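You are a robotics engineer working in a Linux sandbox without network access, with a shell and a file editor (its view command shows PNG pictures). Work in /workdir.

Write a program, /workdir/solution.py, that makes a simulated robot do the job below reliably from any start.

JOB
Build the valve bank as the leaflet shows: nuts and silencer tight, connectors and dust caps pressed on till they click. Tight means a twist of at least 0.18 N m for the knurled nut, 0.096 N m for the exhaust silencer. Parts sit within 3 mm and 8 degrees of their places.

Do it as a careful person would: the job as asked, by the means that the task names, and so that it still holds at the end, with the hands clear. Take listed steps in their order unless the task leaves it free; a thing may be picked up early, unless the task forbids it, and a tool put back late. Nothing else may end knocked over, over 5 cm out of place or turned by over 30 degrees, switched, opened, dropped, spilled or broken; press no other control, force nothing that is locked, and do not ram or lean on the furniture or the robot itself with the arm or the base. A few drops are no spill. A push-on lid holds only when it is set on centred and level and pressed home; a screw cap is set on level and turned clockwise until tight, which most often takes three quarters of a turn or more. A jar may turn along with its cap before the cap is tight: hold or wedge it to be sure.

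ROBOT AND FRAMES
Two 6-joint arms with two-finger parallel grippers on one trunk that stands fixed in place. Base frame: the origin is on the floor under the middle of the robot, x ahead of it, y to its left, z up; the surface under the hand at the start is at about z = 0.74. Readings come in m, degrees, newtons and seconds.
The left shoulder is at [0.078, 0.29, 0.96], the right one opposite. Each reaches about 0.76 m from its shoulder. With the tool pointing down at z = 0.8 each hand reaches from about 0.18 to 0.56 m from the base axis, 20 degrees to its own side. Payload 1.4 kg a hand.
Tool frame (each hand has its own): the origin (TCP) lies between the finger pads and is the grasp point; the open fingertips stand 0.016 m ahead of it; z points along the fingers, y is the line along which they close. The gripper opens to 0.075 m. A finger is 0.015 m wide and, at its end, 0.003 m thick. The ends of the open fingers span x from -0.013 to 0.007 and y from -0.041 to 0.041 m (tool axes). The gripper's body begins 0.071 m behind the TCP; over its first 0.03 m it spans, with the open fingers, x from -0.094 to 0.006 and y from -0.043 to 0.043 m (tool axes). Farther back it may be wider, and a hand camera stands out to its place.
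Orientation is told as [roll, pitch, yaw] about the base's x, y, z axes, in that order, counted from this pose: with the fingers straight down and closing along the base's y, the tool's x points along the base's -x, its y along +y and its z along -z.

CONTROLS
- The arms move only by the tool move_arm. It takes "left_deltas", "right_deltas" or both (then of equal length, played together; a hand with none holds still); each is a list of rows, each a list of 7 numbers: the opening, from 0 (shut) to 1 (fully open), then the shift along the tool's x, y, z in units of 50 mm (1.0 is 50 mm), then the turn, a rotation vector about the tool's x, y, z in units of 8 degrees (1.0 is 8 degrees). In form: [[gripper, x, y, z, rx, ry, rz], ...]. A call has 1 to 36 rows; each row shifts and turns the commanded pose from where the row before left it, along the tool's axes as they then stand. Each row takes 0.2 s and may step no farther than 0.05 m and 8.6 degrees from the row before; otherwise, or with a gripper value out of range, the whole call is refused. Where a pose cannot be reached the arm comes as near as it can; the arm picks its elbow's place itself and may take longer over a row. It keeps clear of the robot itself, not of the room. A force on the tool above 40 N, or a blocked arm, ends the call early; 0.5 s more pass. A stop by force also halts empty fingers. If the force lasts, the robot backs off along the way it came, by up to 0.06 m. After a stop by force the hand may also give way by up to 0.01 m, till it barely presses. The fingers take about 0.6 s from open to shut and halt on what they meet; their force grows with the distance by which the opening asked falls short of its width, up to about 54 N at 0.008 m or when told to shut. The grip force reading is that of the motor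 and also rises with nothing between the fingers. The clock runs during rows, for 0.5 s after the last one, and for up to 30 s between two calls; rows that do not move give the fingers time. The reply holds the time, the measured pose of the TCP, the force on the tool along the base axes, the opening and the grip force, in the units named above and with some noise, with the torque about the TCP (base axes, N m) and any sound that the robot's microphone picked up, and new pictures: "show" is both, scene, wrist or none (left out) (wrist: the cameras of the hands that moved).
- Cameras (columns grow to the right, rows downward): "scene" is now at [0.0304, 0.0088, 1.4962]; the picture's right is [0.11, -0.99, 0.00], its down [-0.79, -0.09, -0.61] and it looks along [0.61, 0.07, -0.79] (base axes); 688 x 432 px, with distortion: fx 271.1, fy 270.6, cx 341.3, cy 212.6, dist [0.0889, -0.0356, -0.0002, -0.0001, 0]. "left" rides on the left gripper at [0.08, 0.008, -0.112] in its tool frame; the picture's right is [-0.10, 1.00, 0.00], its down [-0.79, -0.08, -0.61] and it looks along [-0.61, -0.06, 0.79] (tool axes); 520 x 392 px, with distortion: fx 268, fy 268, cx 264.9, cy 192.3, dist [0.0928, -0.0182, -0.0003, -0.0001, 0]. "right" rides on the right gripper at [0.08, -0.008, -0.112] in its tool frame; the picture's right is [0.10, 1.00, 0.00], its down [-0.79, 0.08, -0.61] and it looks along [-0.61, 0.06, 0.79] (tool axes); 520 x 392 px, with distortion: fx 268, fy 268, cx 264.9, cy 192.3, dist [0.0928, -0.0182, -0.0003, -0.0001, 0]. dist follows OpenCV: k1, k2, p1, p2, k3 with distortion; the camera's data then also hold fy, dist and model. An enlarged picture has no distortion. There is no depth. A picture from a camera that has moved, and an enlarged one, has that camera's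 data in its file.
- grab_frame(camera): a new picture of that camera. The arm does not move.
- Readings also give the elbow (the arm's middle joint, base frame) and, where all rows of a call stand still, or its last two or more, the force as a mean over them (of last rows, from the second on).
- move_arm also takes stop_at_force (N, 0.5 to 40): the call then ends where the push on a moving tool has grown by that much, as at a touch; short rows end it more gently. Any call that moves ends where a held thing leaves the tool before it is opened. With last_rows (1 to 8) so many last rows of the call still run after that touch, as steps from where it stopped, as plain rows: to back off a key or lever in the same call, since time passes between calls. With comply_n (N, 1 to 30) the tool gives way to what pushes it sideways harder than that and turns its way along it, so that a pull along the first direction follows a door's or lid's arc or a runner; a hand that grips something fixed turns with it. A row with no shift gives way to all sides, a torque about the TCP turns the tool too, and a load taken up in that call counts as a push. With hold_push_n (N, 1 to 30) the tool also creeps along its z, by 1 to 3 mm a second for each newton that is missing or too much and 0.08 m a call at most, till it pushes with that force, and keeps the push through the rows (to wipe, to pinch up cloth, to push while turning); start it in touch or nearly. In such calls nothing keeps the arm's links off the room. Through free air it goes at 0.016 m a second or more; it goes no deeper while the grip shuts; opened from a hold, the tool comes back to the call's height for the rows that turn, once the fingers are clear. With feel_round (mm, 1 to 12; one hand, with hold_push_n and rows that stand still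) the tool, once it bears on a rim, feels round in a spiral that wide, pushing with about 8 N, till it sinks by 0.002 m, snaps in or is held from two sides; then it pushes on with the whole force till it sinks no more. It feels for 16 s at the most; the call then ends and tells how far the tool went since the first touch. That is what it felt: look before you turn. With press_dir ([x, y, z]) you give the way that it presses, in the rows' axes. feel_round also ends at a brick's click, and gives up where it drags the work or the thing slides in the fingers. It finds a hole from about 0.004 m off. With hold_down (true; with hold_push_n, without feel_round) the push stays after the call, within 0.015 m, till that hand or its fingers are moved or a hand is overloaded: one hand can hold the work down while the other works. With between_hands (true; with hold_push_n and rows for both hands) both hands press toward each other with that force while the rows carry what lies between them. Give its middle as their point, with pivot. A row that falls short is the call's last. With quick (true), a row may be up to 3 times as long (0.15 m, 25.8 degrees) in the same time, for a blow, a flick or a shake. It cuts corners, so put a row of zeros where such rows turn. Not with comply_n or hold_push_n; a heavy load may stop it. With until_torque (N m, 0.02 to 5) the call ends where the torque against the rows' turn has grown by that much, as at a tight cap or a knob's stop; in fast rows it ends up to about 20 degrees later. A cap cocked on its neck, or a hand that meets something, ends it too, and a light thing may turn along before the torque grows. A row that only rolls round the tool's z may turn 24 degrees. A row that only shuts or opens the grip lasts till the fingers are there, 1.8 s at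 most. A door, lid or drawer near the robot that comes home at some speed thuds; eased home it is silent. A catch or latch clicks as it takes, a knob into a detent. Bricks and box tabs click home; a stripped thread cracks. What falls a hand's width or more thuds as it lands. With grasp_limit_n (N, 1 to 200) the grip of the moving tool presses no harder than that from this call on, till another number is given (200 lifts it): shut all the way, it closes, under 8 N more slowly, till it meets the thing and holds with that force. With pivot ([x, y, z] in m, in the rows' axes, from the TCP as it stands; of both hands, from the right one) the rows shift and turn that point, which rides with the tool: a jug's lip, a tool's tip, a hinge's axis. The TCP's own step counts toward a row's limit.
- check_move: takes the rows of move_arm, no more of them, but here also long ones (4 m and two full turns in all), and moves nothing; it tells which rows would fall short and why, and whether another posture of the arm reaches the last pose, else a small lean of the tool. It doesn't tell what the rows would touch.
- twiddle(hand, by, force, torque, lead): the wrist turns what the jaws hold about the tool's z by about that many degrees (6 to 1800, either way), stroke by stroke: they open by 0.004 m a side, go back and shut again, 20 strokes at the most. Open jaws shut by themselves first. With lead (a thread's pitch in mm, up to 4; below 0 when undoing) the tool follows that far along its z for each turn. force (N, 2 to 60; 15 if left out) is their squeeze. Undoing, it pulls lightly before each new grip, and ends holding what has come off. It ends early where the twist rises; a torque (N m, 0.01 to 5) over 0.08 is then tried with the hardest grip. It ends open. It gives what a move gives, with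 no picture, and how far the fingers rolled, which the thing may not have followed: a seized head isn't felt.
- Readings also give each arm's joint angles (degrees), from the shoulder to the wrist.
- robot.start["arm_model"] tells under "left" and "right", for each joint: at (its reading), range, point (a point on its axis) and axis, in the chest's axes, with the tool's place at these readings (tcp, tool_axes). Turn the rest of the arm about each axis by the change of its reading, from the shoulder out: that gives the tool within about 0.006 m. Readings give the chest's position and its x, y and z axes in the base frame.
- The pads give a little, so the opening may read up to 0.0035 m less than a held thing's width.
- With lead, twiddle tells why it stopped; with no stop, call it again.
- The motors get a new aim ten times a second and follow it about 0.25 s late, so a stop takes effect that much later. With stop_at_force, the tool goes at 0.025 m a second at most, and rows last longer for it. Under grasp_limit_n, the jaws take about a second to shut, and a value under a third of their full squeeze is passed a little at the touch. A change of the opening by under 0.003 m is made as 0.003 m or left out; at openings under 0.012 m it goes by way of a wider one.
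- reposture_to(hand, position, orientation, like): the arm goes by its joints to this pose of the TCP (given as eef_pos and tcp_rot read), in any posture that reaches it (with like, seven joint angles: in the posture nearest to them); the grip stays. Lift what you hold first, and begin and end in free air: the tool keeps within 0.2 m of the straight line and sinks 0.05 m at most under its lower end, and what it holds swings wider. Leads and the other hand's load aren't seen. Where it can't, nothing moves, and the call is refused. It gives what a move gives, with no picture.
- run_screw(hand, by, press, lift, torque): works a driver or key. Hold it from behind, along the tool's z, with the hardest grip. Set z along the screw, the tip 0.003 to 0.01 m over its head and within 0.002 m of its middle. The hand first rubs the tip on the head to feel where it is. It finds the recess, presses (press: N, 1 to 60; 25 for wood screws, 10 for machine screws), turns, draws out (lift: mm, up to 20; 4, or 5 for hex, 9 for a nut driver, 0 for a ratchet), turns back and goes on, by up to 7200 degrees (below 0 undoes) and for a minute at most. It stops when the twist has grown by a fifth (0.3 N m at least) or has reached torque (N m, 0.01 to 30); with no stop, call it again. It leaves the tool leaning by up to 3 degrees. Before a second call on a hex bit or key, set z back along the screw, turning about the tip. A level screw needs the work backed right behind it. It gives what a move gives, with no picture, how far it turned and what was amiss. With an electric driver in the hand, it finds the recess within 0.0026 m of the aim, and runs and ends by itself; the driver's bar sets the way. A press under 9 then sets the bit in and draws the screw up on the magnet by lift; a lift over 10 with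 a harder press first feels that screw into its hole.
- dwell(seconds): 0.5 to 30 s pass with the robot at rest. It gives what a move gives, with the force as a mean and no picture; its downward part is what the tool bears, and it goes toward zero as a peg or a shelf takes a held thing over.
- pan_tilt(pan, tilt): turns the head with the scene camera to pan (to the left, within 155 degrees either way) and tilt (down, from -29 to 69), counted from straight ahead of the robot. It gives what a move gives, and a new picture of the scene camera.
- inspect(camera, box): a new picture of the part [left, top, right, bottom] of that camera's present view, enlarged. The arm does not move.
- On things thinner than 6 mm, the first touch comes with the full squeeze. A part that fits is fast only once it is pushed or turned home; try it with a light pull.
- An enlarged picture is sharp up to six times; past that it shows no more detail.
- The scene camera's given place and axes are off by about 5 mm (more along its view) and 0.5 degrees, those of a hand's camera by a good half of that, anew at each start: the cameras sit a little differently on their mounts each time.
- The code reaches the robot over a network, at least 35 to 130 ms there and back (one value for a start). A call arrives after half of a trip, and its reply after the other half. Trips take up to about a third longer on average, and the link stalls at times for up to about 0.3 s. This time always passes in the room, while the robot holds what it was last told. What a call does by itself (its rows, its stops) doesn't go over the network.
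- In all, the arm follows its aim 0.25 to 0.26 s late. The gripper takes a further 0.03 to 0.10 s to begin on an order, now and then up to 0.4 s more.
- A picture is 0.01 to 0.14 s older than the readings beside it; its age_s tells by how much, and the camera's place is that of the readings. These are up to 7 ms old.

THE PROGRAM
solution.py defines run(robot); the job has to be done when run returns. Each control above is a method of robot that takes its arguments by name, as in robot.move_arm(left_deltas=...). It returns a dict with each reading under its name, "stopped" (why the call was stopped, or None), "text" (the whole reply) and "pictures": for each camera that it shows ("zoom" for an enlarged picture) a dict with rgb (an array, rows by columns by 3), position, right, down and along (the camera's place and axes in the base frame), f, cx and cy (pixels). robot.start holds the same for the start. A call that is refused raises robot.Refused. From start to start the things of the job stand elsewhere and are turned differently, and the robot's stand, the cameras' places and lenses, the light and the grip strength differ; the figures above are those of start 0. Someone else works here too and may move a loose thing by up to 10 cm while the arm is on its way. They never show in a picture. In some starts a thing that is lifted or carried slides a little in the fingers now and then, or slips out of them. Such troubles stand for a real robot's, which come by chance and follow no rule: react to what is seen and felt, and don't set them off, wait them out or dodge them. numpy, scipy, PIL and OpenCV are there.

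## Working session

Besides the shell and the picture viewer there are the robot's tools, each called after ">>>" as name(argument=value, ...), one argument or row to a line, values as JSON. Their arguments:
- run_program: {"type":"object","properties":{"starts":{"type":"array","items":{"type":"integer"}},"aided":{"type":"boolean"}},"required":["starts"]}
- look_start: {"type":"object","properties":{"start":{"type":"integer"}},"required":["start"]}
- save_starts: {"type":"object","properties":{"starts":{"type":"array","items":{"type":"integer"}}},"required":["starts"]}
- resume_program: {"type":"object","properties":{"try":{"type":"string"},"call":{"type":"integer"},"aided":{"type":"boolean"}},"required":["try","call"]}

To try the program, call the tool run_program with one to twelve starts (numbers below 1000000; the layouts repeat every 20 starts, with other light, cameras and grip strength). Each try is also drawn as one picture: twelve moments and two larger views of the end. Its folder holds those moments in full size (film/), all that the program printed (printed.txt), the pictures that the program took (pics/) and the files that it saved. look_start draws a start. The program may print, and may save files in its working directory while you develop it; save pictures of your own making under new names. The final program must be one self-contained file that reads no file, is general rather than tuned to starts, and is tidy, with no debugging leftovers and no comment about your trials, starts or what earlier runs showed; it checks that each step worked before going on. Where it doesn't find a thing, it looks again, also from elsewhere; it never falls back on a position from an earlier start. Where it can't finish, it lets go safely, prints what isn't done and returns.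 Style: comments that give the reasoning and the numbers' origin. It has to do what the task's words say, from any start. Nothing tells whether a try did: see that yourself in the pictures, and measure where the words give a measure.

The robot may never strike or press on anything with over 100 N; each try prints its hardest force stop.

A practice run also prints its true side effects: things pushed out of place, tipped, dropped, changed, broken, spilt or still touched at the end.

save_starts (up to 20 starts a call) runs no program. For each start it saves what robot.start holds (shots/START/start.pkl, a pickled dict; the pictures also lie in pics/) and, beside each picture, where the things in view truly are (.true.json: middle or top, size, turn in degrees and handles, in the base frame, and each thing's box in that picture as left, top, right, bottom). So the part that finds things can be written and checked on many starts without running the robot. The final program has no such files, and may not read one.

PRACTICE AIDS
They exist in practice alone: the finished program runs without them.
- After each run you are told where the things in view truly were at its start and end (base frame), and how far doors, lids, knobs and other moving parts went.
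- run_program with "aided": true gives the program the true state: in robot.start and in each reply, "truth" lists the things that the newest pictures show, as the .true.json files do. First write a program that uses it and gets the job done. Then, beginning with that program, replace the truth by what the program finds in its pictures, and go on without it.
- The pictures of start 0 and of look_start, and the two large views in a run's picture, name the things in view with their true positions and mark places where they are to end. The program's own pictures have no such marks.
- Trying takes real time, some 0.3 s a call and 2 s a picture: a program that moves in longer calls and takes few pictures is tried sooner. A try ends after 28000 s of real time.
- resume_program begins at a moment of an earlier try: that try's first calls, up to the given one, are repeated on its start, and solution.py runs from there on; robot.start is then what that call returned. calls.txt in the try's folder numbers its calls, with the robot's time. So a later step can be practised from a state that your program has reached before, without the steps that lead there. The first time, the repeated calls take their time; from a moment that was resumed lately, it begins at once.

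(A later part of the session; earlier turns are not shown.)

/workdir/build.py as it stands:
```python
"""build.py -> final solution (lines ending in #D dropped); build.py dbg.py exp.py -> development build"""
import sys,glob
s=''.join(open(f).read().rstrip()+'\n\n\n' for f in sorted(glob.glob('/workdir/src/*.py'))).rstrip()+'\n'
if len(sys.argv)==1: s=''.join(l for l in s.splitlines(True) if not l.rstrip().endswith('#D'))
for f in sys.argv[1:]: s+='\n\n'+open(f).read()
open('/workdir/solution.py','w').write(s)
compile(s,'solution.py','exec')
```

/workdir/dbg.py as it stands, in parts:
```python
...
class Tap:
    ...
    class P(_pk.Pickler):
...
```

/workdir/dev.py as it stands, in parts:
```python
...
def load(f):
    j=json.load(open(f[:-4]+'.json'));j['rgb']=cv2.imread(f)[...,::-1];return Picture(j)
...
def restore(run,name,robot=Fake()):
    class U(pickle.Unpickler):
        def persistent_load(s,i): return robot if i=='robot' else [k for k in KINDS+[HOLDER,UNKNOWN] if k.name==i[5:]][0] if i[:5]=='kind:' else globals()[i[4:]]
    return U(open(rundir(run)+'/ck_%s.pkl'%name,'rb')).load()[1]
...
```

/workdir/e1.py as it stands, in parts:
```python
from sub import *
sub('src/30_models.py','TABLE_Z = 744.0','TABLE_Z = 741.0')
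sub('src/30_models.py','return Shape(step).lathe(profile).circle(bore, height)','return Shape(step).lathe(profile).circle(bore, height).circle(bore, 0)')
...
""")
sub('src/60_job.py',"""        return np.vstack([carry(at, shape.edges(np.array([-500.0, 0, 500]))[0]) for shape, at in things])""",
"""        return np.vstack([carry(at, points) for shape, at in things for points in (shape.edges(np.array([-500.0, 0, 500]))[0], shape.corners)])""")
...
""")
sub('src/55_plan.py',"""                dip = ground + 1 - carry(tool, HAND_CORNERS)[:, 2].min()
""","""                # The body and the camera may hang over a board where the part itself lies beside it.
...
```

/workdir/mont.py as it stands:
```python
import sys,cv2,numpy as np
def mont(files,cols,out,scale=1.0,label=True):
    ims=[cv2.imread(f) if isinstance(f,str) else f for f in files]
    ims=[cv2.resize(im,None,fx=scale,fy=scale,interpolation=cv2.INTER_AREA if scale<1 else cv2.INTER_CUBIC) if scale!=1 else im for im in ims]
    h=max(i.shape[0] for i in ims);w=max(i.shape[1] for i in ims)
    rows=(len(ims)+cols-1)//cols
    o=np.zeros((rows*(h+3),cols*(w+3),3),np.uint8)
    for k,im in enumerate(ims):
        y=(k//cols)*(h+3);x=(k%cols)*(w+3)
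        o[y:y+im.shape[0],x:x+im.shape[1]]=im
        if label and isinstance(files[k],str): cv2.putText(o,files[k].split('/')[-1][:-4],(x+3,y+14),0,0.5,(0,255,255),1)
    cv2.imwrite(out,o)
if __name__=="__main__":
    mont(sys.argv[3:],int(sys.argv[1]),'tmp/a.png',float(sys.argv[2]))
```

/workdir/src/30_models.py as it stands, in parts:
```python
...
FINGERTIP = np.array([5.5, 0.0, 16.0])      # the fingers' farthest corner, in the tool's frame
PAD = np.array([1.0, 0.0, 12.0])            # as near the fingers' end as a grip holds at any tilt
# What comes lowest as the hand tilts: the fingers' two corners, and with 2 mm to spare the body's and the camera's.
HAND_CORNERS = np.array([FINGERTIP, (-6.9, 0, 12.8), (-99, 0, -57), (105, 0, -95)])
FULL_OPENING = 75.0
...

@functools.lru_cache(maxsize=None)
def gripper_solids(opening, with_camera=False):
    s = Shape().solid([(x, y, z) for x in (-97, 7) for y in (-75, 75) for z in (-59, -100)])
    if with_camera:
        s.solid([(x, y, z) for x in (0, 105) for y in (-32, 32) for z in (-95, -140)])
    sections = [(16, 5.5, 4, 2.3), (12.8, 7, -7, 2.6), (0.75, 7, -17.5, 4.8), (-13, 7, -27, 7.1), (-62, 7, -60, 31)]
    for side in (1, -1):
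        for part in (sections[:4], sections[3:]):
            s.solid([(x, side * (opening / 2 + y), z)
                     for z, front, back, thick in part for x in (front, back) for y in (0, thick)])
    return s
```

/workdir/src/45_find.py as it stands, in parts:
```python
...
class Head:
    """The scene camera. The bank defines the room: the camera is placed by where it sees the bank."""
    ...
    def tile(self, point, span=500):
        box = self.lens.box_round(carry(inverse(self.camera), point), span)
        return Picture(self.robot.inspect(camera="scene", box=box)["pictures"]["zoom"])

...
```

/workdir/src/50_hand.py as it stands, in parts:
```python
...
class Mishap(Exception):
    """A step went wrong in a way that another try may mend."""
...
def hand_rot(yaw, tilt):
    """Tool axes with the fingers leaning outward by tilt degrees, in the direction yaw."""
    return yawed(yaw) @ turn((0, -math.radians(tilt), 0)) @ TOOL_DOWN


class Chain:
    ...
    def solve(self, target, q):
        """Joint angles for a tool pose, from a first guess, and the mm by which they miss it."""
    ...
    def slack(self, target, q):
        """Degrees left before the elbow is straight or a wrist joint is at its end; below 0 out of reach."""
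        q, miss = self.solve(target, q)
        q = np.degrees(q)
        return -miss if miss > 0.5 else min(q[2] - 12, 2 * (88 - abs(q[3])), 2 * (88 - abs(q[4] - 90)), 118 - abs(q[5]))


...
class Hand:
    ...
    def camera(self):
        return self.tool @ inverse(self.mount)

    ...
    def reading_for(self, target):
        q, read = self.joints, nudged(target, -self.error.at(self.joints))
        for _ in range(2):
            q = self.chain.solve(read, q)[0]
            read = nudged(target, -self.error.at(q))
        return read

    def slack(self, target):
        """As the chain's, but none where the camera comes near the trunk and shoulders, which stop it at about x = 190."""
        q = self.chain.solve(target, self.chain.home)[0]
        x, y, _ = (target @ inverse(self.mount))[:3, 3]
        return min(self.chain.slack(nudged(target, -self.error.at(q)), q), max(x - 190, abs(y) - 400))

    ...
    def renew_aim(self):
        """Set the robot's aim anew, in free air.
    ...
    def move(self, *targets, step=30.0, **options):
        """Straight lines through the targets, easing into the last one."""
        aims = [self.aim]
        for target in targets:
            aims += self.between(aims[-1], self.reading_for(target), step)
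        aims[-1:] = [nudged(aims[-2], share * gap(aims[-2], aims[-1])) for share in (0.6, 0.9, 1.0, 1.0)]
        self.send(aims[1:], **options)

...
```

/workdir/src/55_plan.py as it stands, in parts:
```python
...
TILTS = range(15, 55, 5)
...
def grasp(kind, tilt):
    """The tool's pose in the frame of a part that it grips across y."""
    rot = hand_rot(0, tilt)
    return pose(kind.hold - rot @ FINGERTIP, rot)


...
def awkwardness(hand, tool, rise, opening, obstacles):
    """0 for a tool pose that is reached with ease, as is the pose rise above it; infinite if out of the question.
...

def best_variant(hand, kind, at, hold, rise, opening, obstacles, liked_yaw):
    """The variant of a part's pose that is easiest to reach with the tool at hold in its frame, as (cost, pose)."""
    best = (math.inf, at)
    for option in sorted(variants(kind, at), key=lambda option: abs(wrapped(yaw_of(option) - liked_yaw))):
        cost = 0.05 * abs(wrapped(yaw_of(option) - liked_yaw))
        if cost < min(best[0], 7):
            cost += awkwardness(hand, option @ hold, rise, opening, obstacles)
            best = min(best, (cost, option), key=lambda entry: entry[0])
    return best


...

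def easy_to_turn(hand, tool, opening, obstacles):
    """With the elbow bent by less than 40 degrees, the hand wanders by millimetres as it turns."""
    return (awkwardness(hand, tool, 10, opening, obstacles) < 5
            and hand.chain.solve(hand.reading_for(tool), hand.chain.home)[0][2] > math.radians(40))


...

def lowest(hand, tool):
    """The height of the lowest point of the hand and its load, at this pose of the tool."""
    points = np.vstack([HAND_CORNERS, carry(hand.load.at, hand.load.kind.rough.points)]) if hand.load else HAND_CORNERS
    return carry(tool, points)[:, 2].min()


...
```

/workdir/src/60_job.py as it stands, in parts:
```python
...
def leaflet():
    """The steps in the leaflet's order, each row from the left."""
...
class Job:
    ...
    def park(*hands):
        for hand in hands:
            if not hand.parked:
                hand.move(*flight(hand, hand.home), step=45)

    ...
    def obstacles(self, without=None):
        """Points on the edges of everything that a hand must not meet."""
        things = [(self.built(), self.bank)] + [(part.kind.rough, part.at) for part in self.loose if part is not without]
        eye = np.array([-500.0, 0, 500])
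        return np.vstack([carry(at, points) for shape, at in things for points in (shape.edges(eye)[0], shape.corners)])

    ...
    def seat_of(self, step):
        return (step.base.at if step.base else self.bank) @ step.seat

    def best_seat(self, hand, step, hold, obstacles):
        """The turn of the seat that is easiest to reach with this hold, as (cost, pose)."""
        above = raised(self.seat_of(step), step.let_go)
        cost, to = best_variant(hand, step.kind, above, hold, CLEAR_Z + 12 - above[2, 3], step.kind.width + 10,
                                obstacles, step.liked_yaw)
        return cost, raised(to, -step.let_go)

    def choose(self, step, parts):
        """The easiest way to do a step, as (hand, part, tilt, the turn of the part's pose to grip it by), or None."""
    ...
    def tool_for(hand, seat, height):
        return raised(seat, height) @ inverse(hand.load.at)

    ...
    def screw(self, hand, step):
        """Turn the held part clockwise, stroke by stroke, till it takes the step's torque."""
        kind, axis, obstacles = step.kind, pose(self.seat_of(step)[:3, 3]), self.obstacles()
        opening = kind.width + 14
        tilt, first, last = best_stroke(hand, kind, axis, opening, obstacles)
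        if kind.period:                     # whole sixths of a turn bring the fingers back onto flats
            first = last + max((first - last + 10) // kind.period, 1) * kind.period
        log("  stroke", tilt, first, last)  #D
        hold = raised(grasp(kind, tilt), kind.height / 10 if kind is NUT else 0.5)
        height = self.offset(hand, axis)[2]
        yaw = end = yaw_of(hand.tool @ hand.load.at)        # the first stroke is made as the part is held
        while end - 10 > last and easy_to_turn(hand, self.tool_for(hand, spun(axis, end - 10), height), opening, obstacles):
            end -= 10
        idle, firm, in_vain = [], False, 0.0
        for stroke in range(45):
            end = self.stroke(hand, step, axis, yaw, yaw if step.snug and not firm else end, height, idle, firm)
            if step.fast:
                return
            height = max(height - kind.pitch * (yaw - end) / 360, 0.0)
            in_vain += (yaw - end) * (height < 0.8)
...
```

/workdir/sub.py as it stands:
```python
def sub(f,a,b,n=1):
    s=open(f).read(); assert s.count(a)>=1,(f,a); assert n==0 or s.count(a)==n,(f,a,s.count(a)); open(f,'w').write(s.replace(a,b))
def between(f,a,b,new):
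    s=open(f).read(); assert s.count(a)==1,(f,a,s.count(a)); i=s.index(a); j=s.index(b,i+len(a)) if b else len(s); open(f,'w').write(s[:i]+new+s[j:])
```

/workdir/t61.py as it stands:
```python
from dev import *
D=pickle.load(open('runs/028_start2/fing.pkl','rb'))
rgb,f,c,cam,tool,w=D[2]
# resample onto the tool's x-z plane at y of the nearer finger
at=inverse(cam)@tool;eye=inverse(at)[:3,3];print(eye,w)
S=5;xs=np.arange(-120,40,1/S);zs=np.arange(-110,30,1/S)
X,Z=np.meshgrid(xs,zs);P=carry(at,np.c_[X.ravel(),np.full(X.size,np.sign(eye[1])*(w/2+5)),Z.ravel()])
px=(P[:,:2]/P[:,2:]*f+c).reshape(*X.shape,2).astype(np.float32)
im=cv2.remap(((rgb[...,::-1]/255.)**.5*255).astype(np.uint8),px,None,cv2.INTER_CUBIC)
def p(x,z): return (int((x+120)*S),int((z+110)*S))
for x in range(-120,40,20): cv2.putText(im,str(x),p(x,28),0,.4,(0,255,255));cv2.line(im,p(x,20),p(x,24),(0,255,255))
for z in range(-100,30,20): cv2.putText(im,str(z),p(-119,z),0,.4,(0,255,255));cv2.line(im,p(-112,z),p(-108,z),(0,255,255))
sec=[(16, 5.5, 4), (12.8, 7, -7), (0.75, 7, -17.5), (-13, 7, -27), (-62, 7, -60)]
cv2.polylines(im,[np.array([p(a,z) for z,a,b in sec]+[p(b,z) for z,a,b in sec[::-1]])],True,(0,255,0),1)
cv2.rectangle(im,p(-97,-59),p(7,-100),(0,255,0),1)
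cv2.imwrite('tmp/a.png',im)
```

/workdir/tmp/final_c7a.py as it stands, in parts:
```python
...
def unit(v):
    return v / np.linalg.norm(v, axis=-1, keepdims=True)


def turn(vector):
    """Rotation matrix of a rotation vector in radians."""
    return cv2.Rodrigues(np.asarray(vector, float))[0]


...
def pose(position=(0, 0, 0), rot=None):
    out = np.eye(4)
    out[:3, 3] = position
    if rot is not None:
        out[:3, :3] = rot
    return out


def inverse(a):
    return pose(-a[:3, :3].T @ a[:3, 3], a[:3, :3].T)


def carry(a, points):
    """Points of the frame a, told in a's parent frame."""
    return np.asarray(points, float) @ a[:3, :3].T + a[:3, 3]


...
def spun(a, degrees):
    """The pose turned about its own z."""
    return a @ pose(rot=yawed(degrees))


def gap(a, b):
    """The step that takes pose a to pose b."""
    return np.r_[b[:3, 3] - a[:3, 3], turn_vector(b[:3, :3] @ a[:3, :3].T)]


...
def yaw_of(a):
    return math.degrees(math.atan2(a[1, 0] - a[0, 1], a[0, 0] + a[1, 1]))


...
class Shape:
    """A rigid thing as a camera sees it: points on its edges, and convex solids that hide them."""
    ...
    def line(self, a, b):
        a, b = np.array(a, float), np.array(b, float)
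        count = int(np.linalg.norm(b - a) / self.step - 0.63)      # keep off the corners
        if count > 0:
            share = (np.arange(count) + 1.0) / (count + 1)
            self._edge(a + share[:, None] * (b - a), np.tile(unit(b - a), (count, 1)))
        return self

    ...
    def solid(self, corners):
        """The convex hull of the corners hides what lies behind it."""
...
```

View /workdir/tmp/a.png

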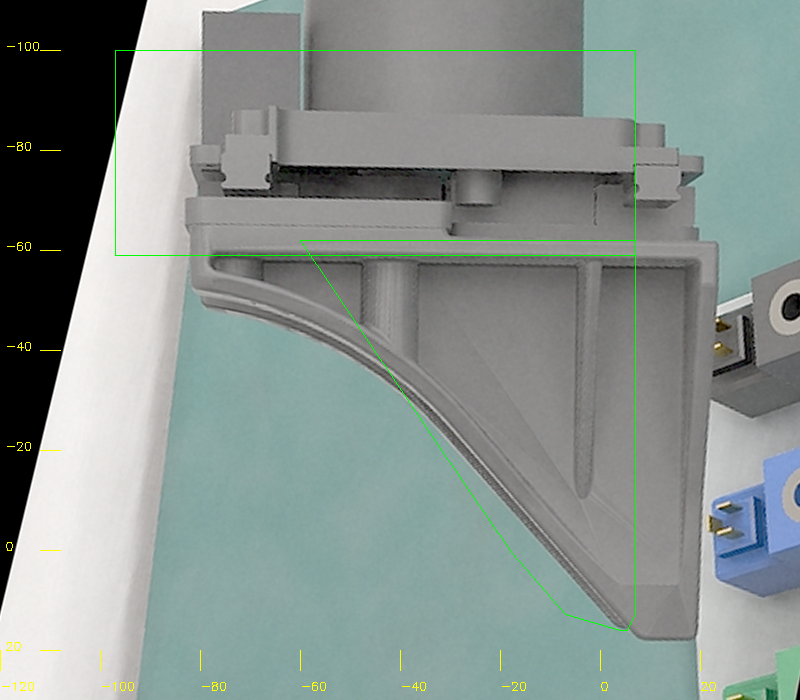

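```bash
cd /workdir; cat > exp14.py <<'E'
def run(robot):
    robot=Tap(robot);job=Job(robot);job.park(*job.hands);hand=job.hands[0];out=[]
    hand.opening=32
    head=Head(robot,10.0,48.0)
    eye=head.camera[:3,3]
    hand.move(pose((380,160,1050),hand_rot(-30,15)))
    for name,view in (('back',(-1,0,0)),('back-tip',(-1,0,1)),('obl',(-1,-1,1))):
      done=False
      for place in ((380,160,1100),(450,100,1150),(500,200,1100),(400,0,1200),(330,250,1000),(550,250,1250)):
        d=unit(eye-np.array(place));v=unit(np.array(view,float))
        R0=Rotation.align_vectors([d],[v])[0].as_matrix()
        for roll in range(0,360,20):
            T=pose(place,turn(d*math.radians(roll))@R0)
            if hand.slack(T)>3 and hand.chain.solve(T,hand.chain.home)[1]<.5:
                old=hand.aim;hand.aim=T;hand.renew_aim()
                if np.linalg.norm(gap(T,hand.read)*[1,1,1,100,100,100])>20: hand.aim=old;continue
                p=head.tile(carry(hand.tool,(-30,0,-30)),230)
                out.append((p.rgb,p.focal,p.centre,p.camera,hand.tool,hand.width));print(name,place,roll);done=True;break
        if done:break
    _pk.dump(out,open('fing.pkl','wb'))
E
python3 build.py dbg.py exp14.py
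```

```text
(no output)
```

>>> run_program(
  starts=[2],
  aided=true,
)

```text
start 2: the program ran to its end; ended at 7 s after 4 calls; force stops 0; side effects: none; picture: runs/029_start2/film.png
truly, at the start (base frame, m): steel spacer middle [0.442, 0.372, 0.752], turned -98.0 degrees; seal ring middle [0.502, 0.364, 0.752], turned -98.0 degrees; solenoid coil middle [0.593, 0.351, 0.77], turned -98.0 degrees; steel spacer middle [0.432, 0.301, 0.752], turned -98.0 degrees; seal ring middle [0.492, 0.292, 0.752], turned -98.0 degrees; solenoid coil middle [0.583, 0.28, 0.77], turned -98.0 degrees; steel spacer middle [0.422, 0.23, 0.752], turned -98.0 degrees; seal ring middle [0.482, 0.221, 0.752], turned -98.0 degrees; solenoid coil middle [0.573, 0.208, 0.77], turned -98.0 degrees; knurled nut middle [0.52, -0.246, 0.754], turned -77.0 degrees; valve connector middle [0.585, -0.231, 0.763], turned -77.0 degrees; dust cap middle [0.462, -0.26, 0.755], turned -77.0 degrees; knurled nut middle [0.537, -0.316, 0.754], turned -77.0 degrees; valve connector middle [0.602, -0.301, 0.763], turned -77.0 degrees; dust cap middle [0.479, -0.33, 0.755], turned -77.0 degrees; knurled nut middle [0.553, -0.386, 0.754], turned -77.0 degrees
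truly, at the end (base frame, m): steel spacer middle [0.442, 0.372, 0.752], turned -98.0 degrees; seal ring middle [0.502, 0.364, 0.752], turned -98.0 degrees; solenoid coil middle [0.593, 0.351, 0.77], turned -98.0 degrees; steel spacer middle [0.432, 0.301, 0.752], turned -98.0 degrees; seal ring middle [0.492, 0.292, 0.752], turned -98.0 degrees; solenoid coil middle [0.583, 0.28, 0.77], turned -98.0 degrees; steel spacer middle [0.422, 0.23, 0.752], turned -98.0 degrees; seal ring middle [0.482, 0.221, 0.752], turned -98.0 degrees; solenoid coil middle [0.573, 0.208, 0.77], turned -98.0 degrees; knurled nut middle [0.52, -0.246, 0.754], turned -77.0 degrees; valve connector middle [0.585, -0.231, 0.763], turned -77.0 degrees; dust cap middle [0.462, -0.26, 0.755], turned -77.0 degrees; knurled nut middle [0.537, -0.316, 0.754], turned -77.0 degrees; valve connector middle [0.602, -0.301, 0.763], turned -77.0 degrees; dust cap middle [0.479, -0.33, 0.755], turned -77.0 degrees; knurled nut middle [0.553, -0.386, 0.754], turned -77.0 degrees
back (380, 160, 1100) 260
```

```bash
cd /workdir; cat > t61.py <<'E'
from dev import *
D=pickle.load(open('runs/029_start2/fing.pkl','rb'))
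rgb,f,c,cam,tool,w=D[0]
at=inverse(cam)@tool;eye=inverse(at)[:3,3];print(eye,w)
S=5;xs=np.arange(-80,80,1/S);zs=np.arange(-110,30,1/S)
X,Z=np.meshgrid(xs,zs);P=carry(at,np.c_[np.full(X.size,-45),X.ravel(),Z.ravel()])
px=(P[:,:2]/P[:,2:]*f+c).reshape(*X.shape,2).astype(np.float32)
im=cv2.remap(((rgb[...,::-1]/255.)**.5*255).astype(np.uint8),px,None,cv2.INTER_CUBIC)
def p(x,z): return (int((x+80)*S),int((z+110)*S))
for x in range(-80,80,20): cv2.putText(im,str(x),p(x,28),0,.4,(0,255,255));cv2.line(im,p(x,20),p(x,24),(0,255,255))
for z in range(-100,30,20): cv2.putText(im,str(z),p(-79,z),0,.4,(0,255,255));cv2.line(im,p(-72,z),p(-68,z),(0,255,255))
sec=[(16, 2.3), (12.8, 2.6), (0.75, 4.8), (-13, 7.1), (-62, 31)]
for s in (1,-1): cv2.polylines(im,[np.array([p(s*w/2,z) for z,a in sec]+[p(s*(w/2+a),z) for z,a in sec[::-1]])],True,(0,255,0),1)
cv2.imwrite('tmp/a.png',im)
E
python3 t61.py
```

```text
[-551.07   -4.66   -4.87] 32.099999999999994
```

View /workdir/tmp/a.png

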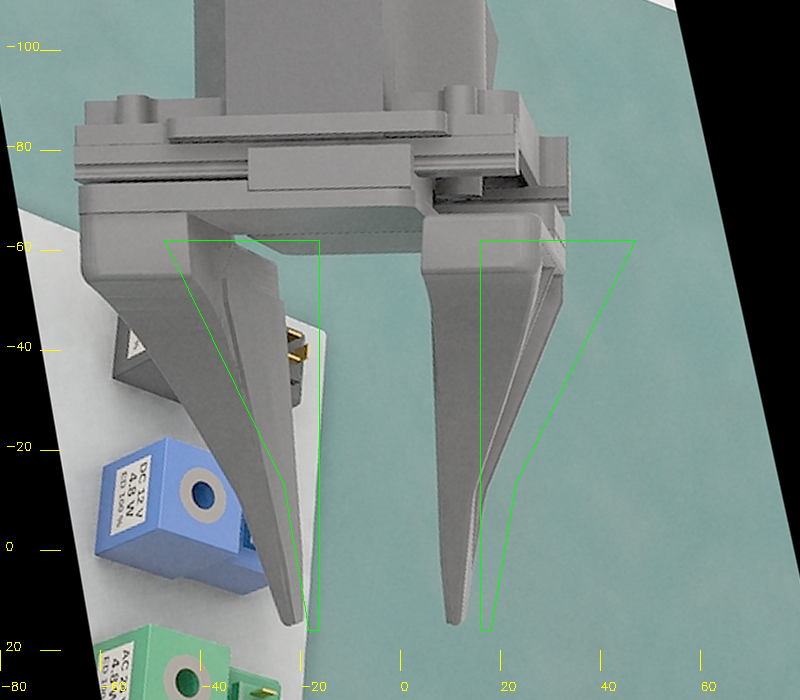

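```bash
cd /workdir; cat > t62.py <<'E'
from dev import *
log=lambda *a:None
for run in sys.argv[1:]:
    names=[s.name.replace(' ','_') for s in leaflet()];out=[]
    for k,name in enumerate(names):
        job=restore(run,name+'_in');step=job.steps[k];hand=step.hand
        if step.torque:
            s=best_stroke(hand,step.kind,pose(job.seat_of(step)[:3,3]),step.kind.width+14,job.obstacles());out.append('%s%s'%(name[:7],tuple(int(v) for v in s)))
        if k:
            job=restore(run,names[k-1]);step=job.steps[k]
            if not hasattr(step,'liked_yaw'): step.liked_yaw=30 if step.torque else 0
            w=job.choose(step,[p for p in job.loose if p.kind is step.kind])
            if not w: out.append(name+' NONE');continue
            hand,part,tilt,at=w;c,seat=job.best_seat(hand,step,grasp(step.kind,tilt),job.obstacles(without=part))
            out.append('%s%s:%s%d/%d/%.0f'%(name[0],name.split('_')[1][:3],hand.side[0],tilt,yaw_of(seat),c))
    print(run,' '.join(out))
E
time python3 t62.py 027_start122 027_start125 027_start129; python3 t44.py > tmp/t44_old.txt 2>&1; tail -3 tmp/t44_old.txt | cut -c1-200; wc tmp/t44_old.txt
python3 - <<'E'
from sub import *
f='src/30_models.py'
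between(f,"@functools.lru_cache(maxsize=None)\ndef gripper_solids",None,'''@functools.lru_cache(maxsize=None)
def gripper_solids(opening, with_camera=False):
    s = Shape().solid([(x, side * max(47, opening / 2 + 25), z) for x in (-97, 7) for side in (1, -1) for z in (-59, -100)])
    if with_camera:
        s.solid([(x, y, z) for x in (0, 105) for y in (-32, 32) for z in (-95, -140)])
    # A finger's cross-sections from its tip up to its heel: z, the x of its back edge, its thickness.
    sections = [(16, -5, 2.5), (-13, -33, 7.1), (-30, -52, 14.3), (-42, -73, 19.3), (-49, -93, 22.6), (-62, -93, 23)]
    for side in (1, -1):
        for piece in zip(sections, sections[1:]):
            s.solid([(x, side * (opening / 2 + y), z) for z, back, thick in piece for x in (7, back) for y in (0, thick)])
    return s
''')
sub(f,"""# What comes lowest as the hand tilts: the fingers' two corners, and with 2 mm to spare the body's and the camera's.
HAND_CORNERS = np.array([FINGERTIP, (-6.9, 0, 12.8), (-99, 0, -57), (105, 0, -95)])""","""# What comes lowest as the hand tilts: the two corners of the fingers' ends, their heels and the camera.
HAND_CORNERS = np.array([FINGERTIP, (-5, 0, 15.5), (-94, 0, -48), (105, 0, -95)])""")
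f='src/55_plan.py'
between(f,"def easy_to_turn(","def lowest(",'''def strain(hand, tool, opening, obstacles):
    """0 for a tool pose at which a part is turned with ease.

    With the elbow bent by less than 40 degrees, the hand wanders by millimetres as it turns.
    """
    elbow = math.degrees(hand.chain.solve(hand.reading_for(tool), hand.chain.home)[0][2])
    return max(0.0, awkwardness(hand, tool, 10, opening, obstacles) - 5) + max(0.0, 40 - elbow)


def best_stroke(hand, kind, seat, opening, obstacles):
    """The longest easy clockwise stroke about a seat, as (tilt, first yaw, last yaw).

    On a hexagon it spans whole sixths of a turn, which bring the fingers back onto flats.
    """
    yaws, best = range(120, -130, -10), (math.inf, None)
    for tilt in TILTS:
        strains = {yaw: strain(hand, spun(seat, yaw) @ grasp(kind, tilt), opening, obstacles) for yaw in yaws}
        for first, length in itertools.product(yaws, range(60, 150, kind.period or 10)):
            last = first - length
            if last in strains:
                worst = max(strains[yaw] for yaw in range(last, first + 1, 10))
                cost = 30 * worst + 1.5 * tilt + 0.1 * abs(first + last) - length
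                best = min(best, (cost, (tilt, first, last)), key=lambda entry: entry[0])
    if best[0] == math.inf:
        raise Mishap("there is no room to turn it")
    return best[1]


''')
f='src/60_job.py'
sub(f,"""        if kind.period:                     # whole sixths of a turn bring the fingers back onto flats
            first = last + max((first - last + 10) // kind.period, 1) * kind.period
""","")
sub(f,"""easy_to_turn(hand, self.tool_for(hand, spun(axis, end - 10), height), opening, obstacles):""","""strain(hand, self.tool_for(hand, spun(axis, end - 10), height), opening, obstacles) == 0:""")
E
time python3 t62.py 027_start122 027_start125 027_start129;  python3 t44.py > tmp/t44_new.txt 2>&1; diff tmp/t44_old.txt tmp/t44_new.txt | cut -c1-200 | head -40
```

```text
choose 8.6 right [ 467. -257.] tilt 25 yaw 10
choose 7.3 right [ 484. -327.] tilt 15 yaw 0
choose 8.3 right [ 536. -358.] tilt 15 yaw -20
choose 9.5 left [425. 232.] tilt 15 yaw -10
choose 9.6 left [435. 303.] tilt 35 yaw 0
choose 10.5 left [445. 374.] tilt 40 yaw 10
choose 9.5 left [581. 358.] tilt 20 yaw -8
choose 10.5 left [571. 286.] tilt 30 yaw -8
choose 11.7 left [561. 215.] tilt 40 yaw -8
choose 7.1 left [485. 224.] tilt 15 yaw -10
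choose 8.7 left [495. 295.] tilt 25 yaw -0
choose 10.9 left [504. 367.] tilt 35 yaw 10
choose 9.2 right [ 525. -243.] tilt 25 yaw 10
choose 7.9 right [ 542. -313.] tilt 15 yaw -0
choose 7.9 right [ 558. -382.] tilt 15 yaw -10
choose 12.3 right [ 584. -229.] tilt 40 yaw 13
choose 10.8 right [ 600. -299.] tilt 25 yaw 14
choose 10.2 right [ 617. -369.] tilt 20 yaw 14
027_start122 silence(15, 120, 60) ldus:r25/0/0 mdus:r15/0/0 rdus:r15/0/0 lspa:l15/-59/3 mspa:l35/0/0 rspa:l40/0/0 lcoi:l20/0/0 mcoi:l30/0/0 rcoi:l40/0/0 lsea:l15/0/0 msea:l25/0/0 rsea:l35/-9/0 left_nu(40, 100, -20) lnut:r25/30/0 middle_(25, 100, -40) mnut:r15/30/0 right_n(15, 70, -70) rnut:r15/30/0 lcon:r40/-3/0 mcon:r25/0/0 rcon:r20/0/0
choose 8.4 right [ 436. -329.] tilt 25 yaw 0
choose 7.0 right [ 457. -398.] tilt 15 yaw -10
choose 7.1 right [ 478. -467.] tilt 15 yaw -20
choose 8.7 left [346. 303.] tilt 15 yaw 0
choose 9.1 left [384. 242.] tilt 35 yaw -10
choose 10.3 left [422. 181.] tilt 40 yaw -20
choose 8.7 left [464. 376.] tilt 20 yaw 32
choose 11.0 left [502. 315.] tilt 30 yaw 32
choose 13.5 left [539. 253.] tilt 40 yaw 32
choose 6.5 left [398. 336.] tilt 15 yaw 10
choose 8.3 left [436. 274.] tilt 25 yaw 0
choose 10.6 left [473. 213.] tilt 35 yaw -10
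choose 9.1 right [ 494. -311.] tilt 25 yaw -0
choose 8.2 right [ 514. -380.] tilt 20 yaw -10
choose 7.8 right [ 536. -449.] tilt 15 yaw -20
choose 12.4 right [ 551. -294.] tilt 40 yaw 17
choose 11.4 right [ 571. -362.] tilt 30 yaw 17
choose 10.5 right [ 592. -431.] tilt 20 yaw 17
027_start125 silence(15, 120, 60) ldus:r25/0/0 mdus:r15/0/0 rdus:r15/0/0 lspa:l15/-59/3 mspa:l35/0/0 rspa:l40/0/0 lcoi:l20/0/0 mcoi:l30/0/0 rcoi:l40/0/0 lsea:l15/0/0 msea:l25/0/0 rsea:l35/-9/0 left_nu(40, 100, -20) lnut:r25/30/0 middle_(30, 100, -40) mnut:r20/30/0 right_n(15, 70, -70) rnut:r15/30/0 lcon:r40/0/0 mcon:r30/0/0 rcon:r20/0/0
choose 7.3 right [ 370. -374.] tilt 20 yaw -10
choose 6.2 right [ 389. -305.] tilt 15 yaw -0
choose 6.4 right [ 409. -235.] tilt 15 yaw 10
choose 8.7 left [329. 286.] tilt 15 yaw 0
choose 9.1 left [365. 224.] tilt 35 yaw -10
choose 9.4 left [400. 161.] tilt 35 yaw -20
choose 7.8 left [448. 354.] tilt 15 yaw 30
choose 10.2 left [484. 292.] tilt 25 yaw 30
choose 13.1 left [520. 229.] tilt 40 yaw 30
choose 6.2 left [382. 317.] tilt 15 yaw 0
choose 7.3 left [417. 254.] tilt 20 yaw -10
choose 10.0 left [453. 191.] tilt 30 yaw -20
choose 8.2 right [ 427. -391.] tilt 25 yaw -10
choose 6.9 right [ 447. -321.] tilt 15 yaw -0
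choose 7.1 right [ 466. -252.] tilt 15 yaw 10
choose 11.1 right [ 485. -407.] tilt 40 yaw -17
choose 9.4 right [ 505. -338.] tilt 25 yaw -16
choose 9.3 right [ 524. -268.] tilt 20 yaw -15
027_start129 silence(15, 120, 50) ldus:r20/0/0 mdus:r15/0/0 rdus:r15/0/0 lspa:l15/-60/3 mspa:l35/0/0 rspa:l35/0/0 lcoi:l15/0/0 mcoi:l25/0/0 rcoi:l40/0/0 lsea:l15/0/0 msea:l20/0/0 rsea:l30/-10/1 left_nu(40, 100, -20) lnut:r25/29/0 middle_(20, 100, -40) mnut:r15/29/0 right_n(15, 70, -70) rnut:r15/29/0 lcon:r40/-2/0 mcon:r25/-1/0 rcon:r20/-1/0
connector [0. 0. 1.] 10 w28 46>-44 lean0 c26 | w28 -20>52 lean18 c18 3s
connector [0. 0. 1.] 130 w40 46>-40 lean4 c27 | w40 30>-44 lean16 c17 2s
connector [0. 0. 1.] 250 w28 46>-40 lean4 c27 | w28 15>14 lean1 c21 | w28 46>-42 lean2 c6 3s
  45  667 3022 tmp/t44_old.txt
choose 8.6 right [ 467. -257.] tilt 25 yaw 10
choose 7.3 right [ 484. -327.] tilt 15 yaw 0
choose 8.8 right [ 536. -358.] tilt 15 yaw -30
choose 9.5 left [425. 232.] tilt 15 yaw -10
choose 11.1 left [435. 303.] tilt 25 yaw 0
choose 12.0 left [445. 374.] tilt 50 yaw 10
choose 9.5 left [581. 358.] tilt 20 yaw -8
choose 10.5 left [571. 286.] tilt 30 yaw -8
choose 11.7 left [561. 215.] tilt 40 yaw -8
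choose 7.1 left [485. 224.] tilt 15 yaw -10
choose 8.7 left [495. 295.] tilt 25 yaw -0
choose 10.9 left [504. 367.] tilt 35 yaw 10
choose 9.2 right [ 525. -243.] tilt 25 yaw 10
choose 7.9 right [ 542. -313.] tilt 15 yaw -0
choose 7.9 right [ 558. -382.] tilt 15 yaw -10
choose 12.3 right [ 584. -229.] tilt 40 yaw 13
choose 10.8 right [ 600. -299.] tilt 25 yaw 14
choose 10.2 right [ 617. -369.] tilt 20 yaw 14
027_start122 silence(25, 120, 60) ldus:r25/0/0 mdus:r15/0/0 rdus:r15/0/0 lspa:l15/-59/3 mspa:l25/-59/3 rspa:l50/0/0 lcoi:l20/0/0 mcoi:l30/0/0 rcoi:l40/0/0 lsea:l15/0/0 msea:l25/0/0 rsea:l35/-9/0 left_nu(40, 100, -20) lnut:r25/30/0 middle_(25, 100, -40) mnut:r15/30/0 right_n(15, 70, -70) rnut:r15/30/0 lcon:r40/-3/0 mcon:r25/0/0 rcon:r20/0/0
choose 8.4 right [ 436. -329.] tilt 25 yaw 0
choose 7.0 right [ 457. -398.] tilt 15 yaw -10
choose 7.1 right [ 478. -467.] tilt 15 yaw -20
choose 8.7 left [346. 303.] tilt 15 yaw 0
choose 10.6 left [384. 242.] tilt 25 yaw -10
choose 11.8 left [422. 181.] tilt 50 yaw -20
choose 8.7 left [464. 376.] tilt 20 yaw 32
choose 11.0 left [502. 315.] tilt 30 yaw 32
choose 13.5 left [539. 253.] tilt 40 yaw 32
choose 6.5 left [398. 336.] tilt 15 yaw 10
choose 8.3 left [436. 274.] tilt 25 yaw 0
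choose 10.6 left [473. 213.] tilt 35 yaw -10
choose 9.1 right [ 494. -311.] tilt 25 yaw -0
choose 8.2 right [ 514. -380.] tilt 20 yaw -10
choose 7.8 right [ 536. -449.] tilt 15 yaw -20
choose 12.4 right [ 551. -294.] tilt 40 yaw 17
choose 11.4 right [ 571. -362.] tilt 30 yaw 17
choose 10.5 right [ 592. -431.] tilt 20 yaw 17
027_start125 silence(25, 120, 60) ldus:r25/0/0 mdus:r15/0/0 rdus:r15/0/0 lspa:l15/-59/3 mspa:l25/-59/3 rspa:l50/0/0 lcoi:l20/0/0 mcoi:l30/0/0 rcoi:l40/0/0 lsea:l15/0/0 msea:l25/0/0 rsea:l35/-9/0 left_nu(40, 100, -20) lnut:r25/30/0 middle_(30, 100, -40) mnut:r20/30/0 right_n(15, 70, -70) rnut:r15/30/0 lcon:r40/0/0 mcon:r30/0/0 rcon:r20/0/0
choose 7.3 right [ 370. -374.] tilt 20 yaw -10
choose 6.2 right [ 389. -305.] tilt 15 yaw -0
choose 6.4 right [ 409. -235.] tilt 15 yaw 10
choose 8.7 left [329. 286.] tilt 15 yaw 0
choose 9.9 left [365. 224.] tilt 20 yaw -10
choose 11.6 left [400. 161.] tilt 30 yaw -20
choose 7.8 left [448. 354.] tilt 15 yaw 30
choose 10.2 left [484. 292.] tilt 25 yaw 30
choose 13.1 left [520. 229.] tilt 40 yaw 30
choose 6.2 left [382. 317.] tilt 15 yaw 0
choose 7.3 left [417. 254.] tilt 20 yaw -10
choose 10.0 left [453. 191.] tilt 30 yaw -20
choose 8.2 right [ 427. -391.] tilt 25 yaw -10
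choose 6.9 right [ 447. -321.] tilt 15 yaw -0
choose 7.1 right [ 466. -252.] tilt 15 yaw 10
choose 11.1 right [ 485. -407.] tilt 40 yaw -17
choose 9.4 right [ 505. -338.] tilt 25 yaw -16
choose 9.3 right [ 524. -268.] tilt 20 yaw -15
027_start129 silence(25, 120, 60) ldus:r20/0/0 mdus:r15/0/0 rdus:r15/0/0 lspa:l15/-60/3 mspa:l20/-60/3 rspa:l30/-60/3 lcoi:l15/0/0 mcoi:l25/0/0 rcoi:l40/0/0 lsea:l15/0/0 msea:l20/0/0 rsea:l30/-10/1 left_nu(40, 100, -20) lnut:r25/29/0 middle_(20, 100, -40) mnut:r15/29/0 right_n(15, 70, -70) rnut:r15/29/0 lcon:r40/-2/0 mcon:r25/-1/0 rcon:r20/-1/0
1,2c1,2
< silencer [0.  1.  0.1] 10 w14 15>14 lean1 c24 | w14 46>-46 lean7 c8 1s
< silencer [0.  1.  0.1] 130 w14 15>16 lean1 c24 | w14 46>-46 lean7 c8 1s
---
> silencer [0.  1.  0.1] 10 w14 15>14 lean1 c24 | w14 46>-46 lean7 c8 2s
> silencer [0.  1.  0.1] 130 w14 15>16 lean1 c24 | w14 46>-46 lean7 c8 2s
5c5
< dust cap [0. 1. 0.] 130 w14 15>14 lean1 c21 | w18 46>-38 lean6 c7 1s
---
> dust cap [0. 1. 0.] 130 w14 15>14 lean1 c21 | w18 46>-36 lean8 c9 2s
7,23c7,23
< dust cap [0. 0. 1.] 10 w18 46>-38 lean6 c27 | w18 15>14 lean1 c21 | w18 46>-38 lean6 c7 6s
< dust cap [0. 0. 1.] 130 w18 46>-38 lean6 c27 | w18 15>14 lean1 c21 | w18 46>-38 lean6 c7 6s
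< dust cap [0. 0. 1.] 250 w18 46>-38 lean6 c27 | w18 15>14 lean1 c21 | w18 46>-38 lean6 c7 6s
< spacer [0. 1. 0.] 10 w9 15>14 lean1 c20 | w28 46>-36 lean8 c9 2s
< spacer [0. 1. 0.] 130 w28 46>-36 lean8 c9 1s
< spacer [0. 1. 0.] 250 w9 15>14 lean1 c20 | w28 46>-36 lean8 c9 1s
< nut [0. 1. 0.] 10 w13 15>14 lean1 c21 | w26 46>-38 lean6 c8 2s
< nut [0. 1. 0.] 130 w26 46>-38 lean6 c8 1s
< nut [0. 1. 0.] 250 w13 0>-0 lean0 c21 | w26 46>-38 lean6 c8 2s
< black coil [0. 1. 0.] 10 w42 15>14 lean1 c21 | w70 46>-42 lean2 c3 1s
< black coil [0. 1. 0.] 130 w42 15>14 lean1 c21 | w70 46>-42 lean2 c3 1s
< black coil [0. 1. 0.] 250 w42 15>14 lean1 c21 | w70 46>-42 lean2 c3 1s
< black coil [ 0. -1.  0.] 10 w42 15>14 lean1 c21 | w70 46>-42 lean2 c5 1s
< black coil [ 0. -1.  0.] 130 w42 15>14 lean1 c21 | w70 46>-42 lean2 c5 1s
< black coil [ 0. -1.  0.] 250 w70 30>-44 lean16 c17 0s
< black coil [1. 0. 0.] 10 w42 15>16 lean1 c21 | w36 46>-44 lean0 c6 2s
< black coil [1. 0. 0.] 130 w36 46>-44 lean0 c6 1s
---
> dust cap [0. 0. 1.] 10 w18 46>-36 lean8 c28 | w18 46>-36 lean8 c9 6s
> dust cap [0. 0. 1.] 130 w18 46>-36 lean8 c28 | w18 46>-36 lean8 c9 6s
> dust cap [0. 0. 1.] 250 w18 46>-36 lean8 c28 | w18 46>-36 lean8 c9 6s
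> spacer [0. 1. 0.] 10 w9 15>14 lean1 c20 | w28 46>-36 lean8 c10 1s
> spacer [0. 1. 0.] 130 w28 46>-36 lean8 c10 1s
> spacer [0. 1. 0.] 250 w9 15>14 lean1 c20 | w28 46>-36 lean8 c10 1s
> nut [0. 1. 0.] 10 w13 15>14 lean1 c21 | w26 46>-36 lean8 c9 1s
> nut [0. 1. 0.] 130 w26 46>-36 lean8 c9 1s
> nut [0. 1. 0.] 250 w13 0>-0 lean0 c21 | w26 46>-36 lean8 c9 2s
> black coil [0. 1. 0.] 10 w42 15>14 lean1 c21 | w70 46>-40 lean4 c3 1s
> black coil [0. 1. 0.] 130 w42 15>14 lean1 c21 | w70 46>-40 lean4 c3 1s
real	1m57.306s
user	1m55.765s
sys	0m0.973s

real	2m29.066s
user	2m26.844s
sys	0m0.763s
```

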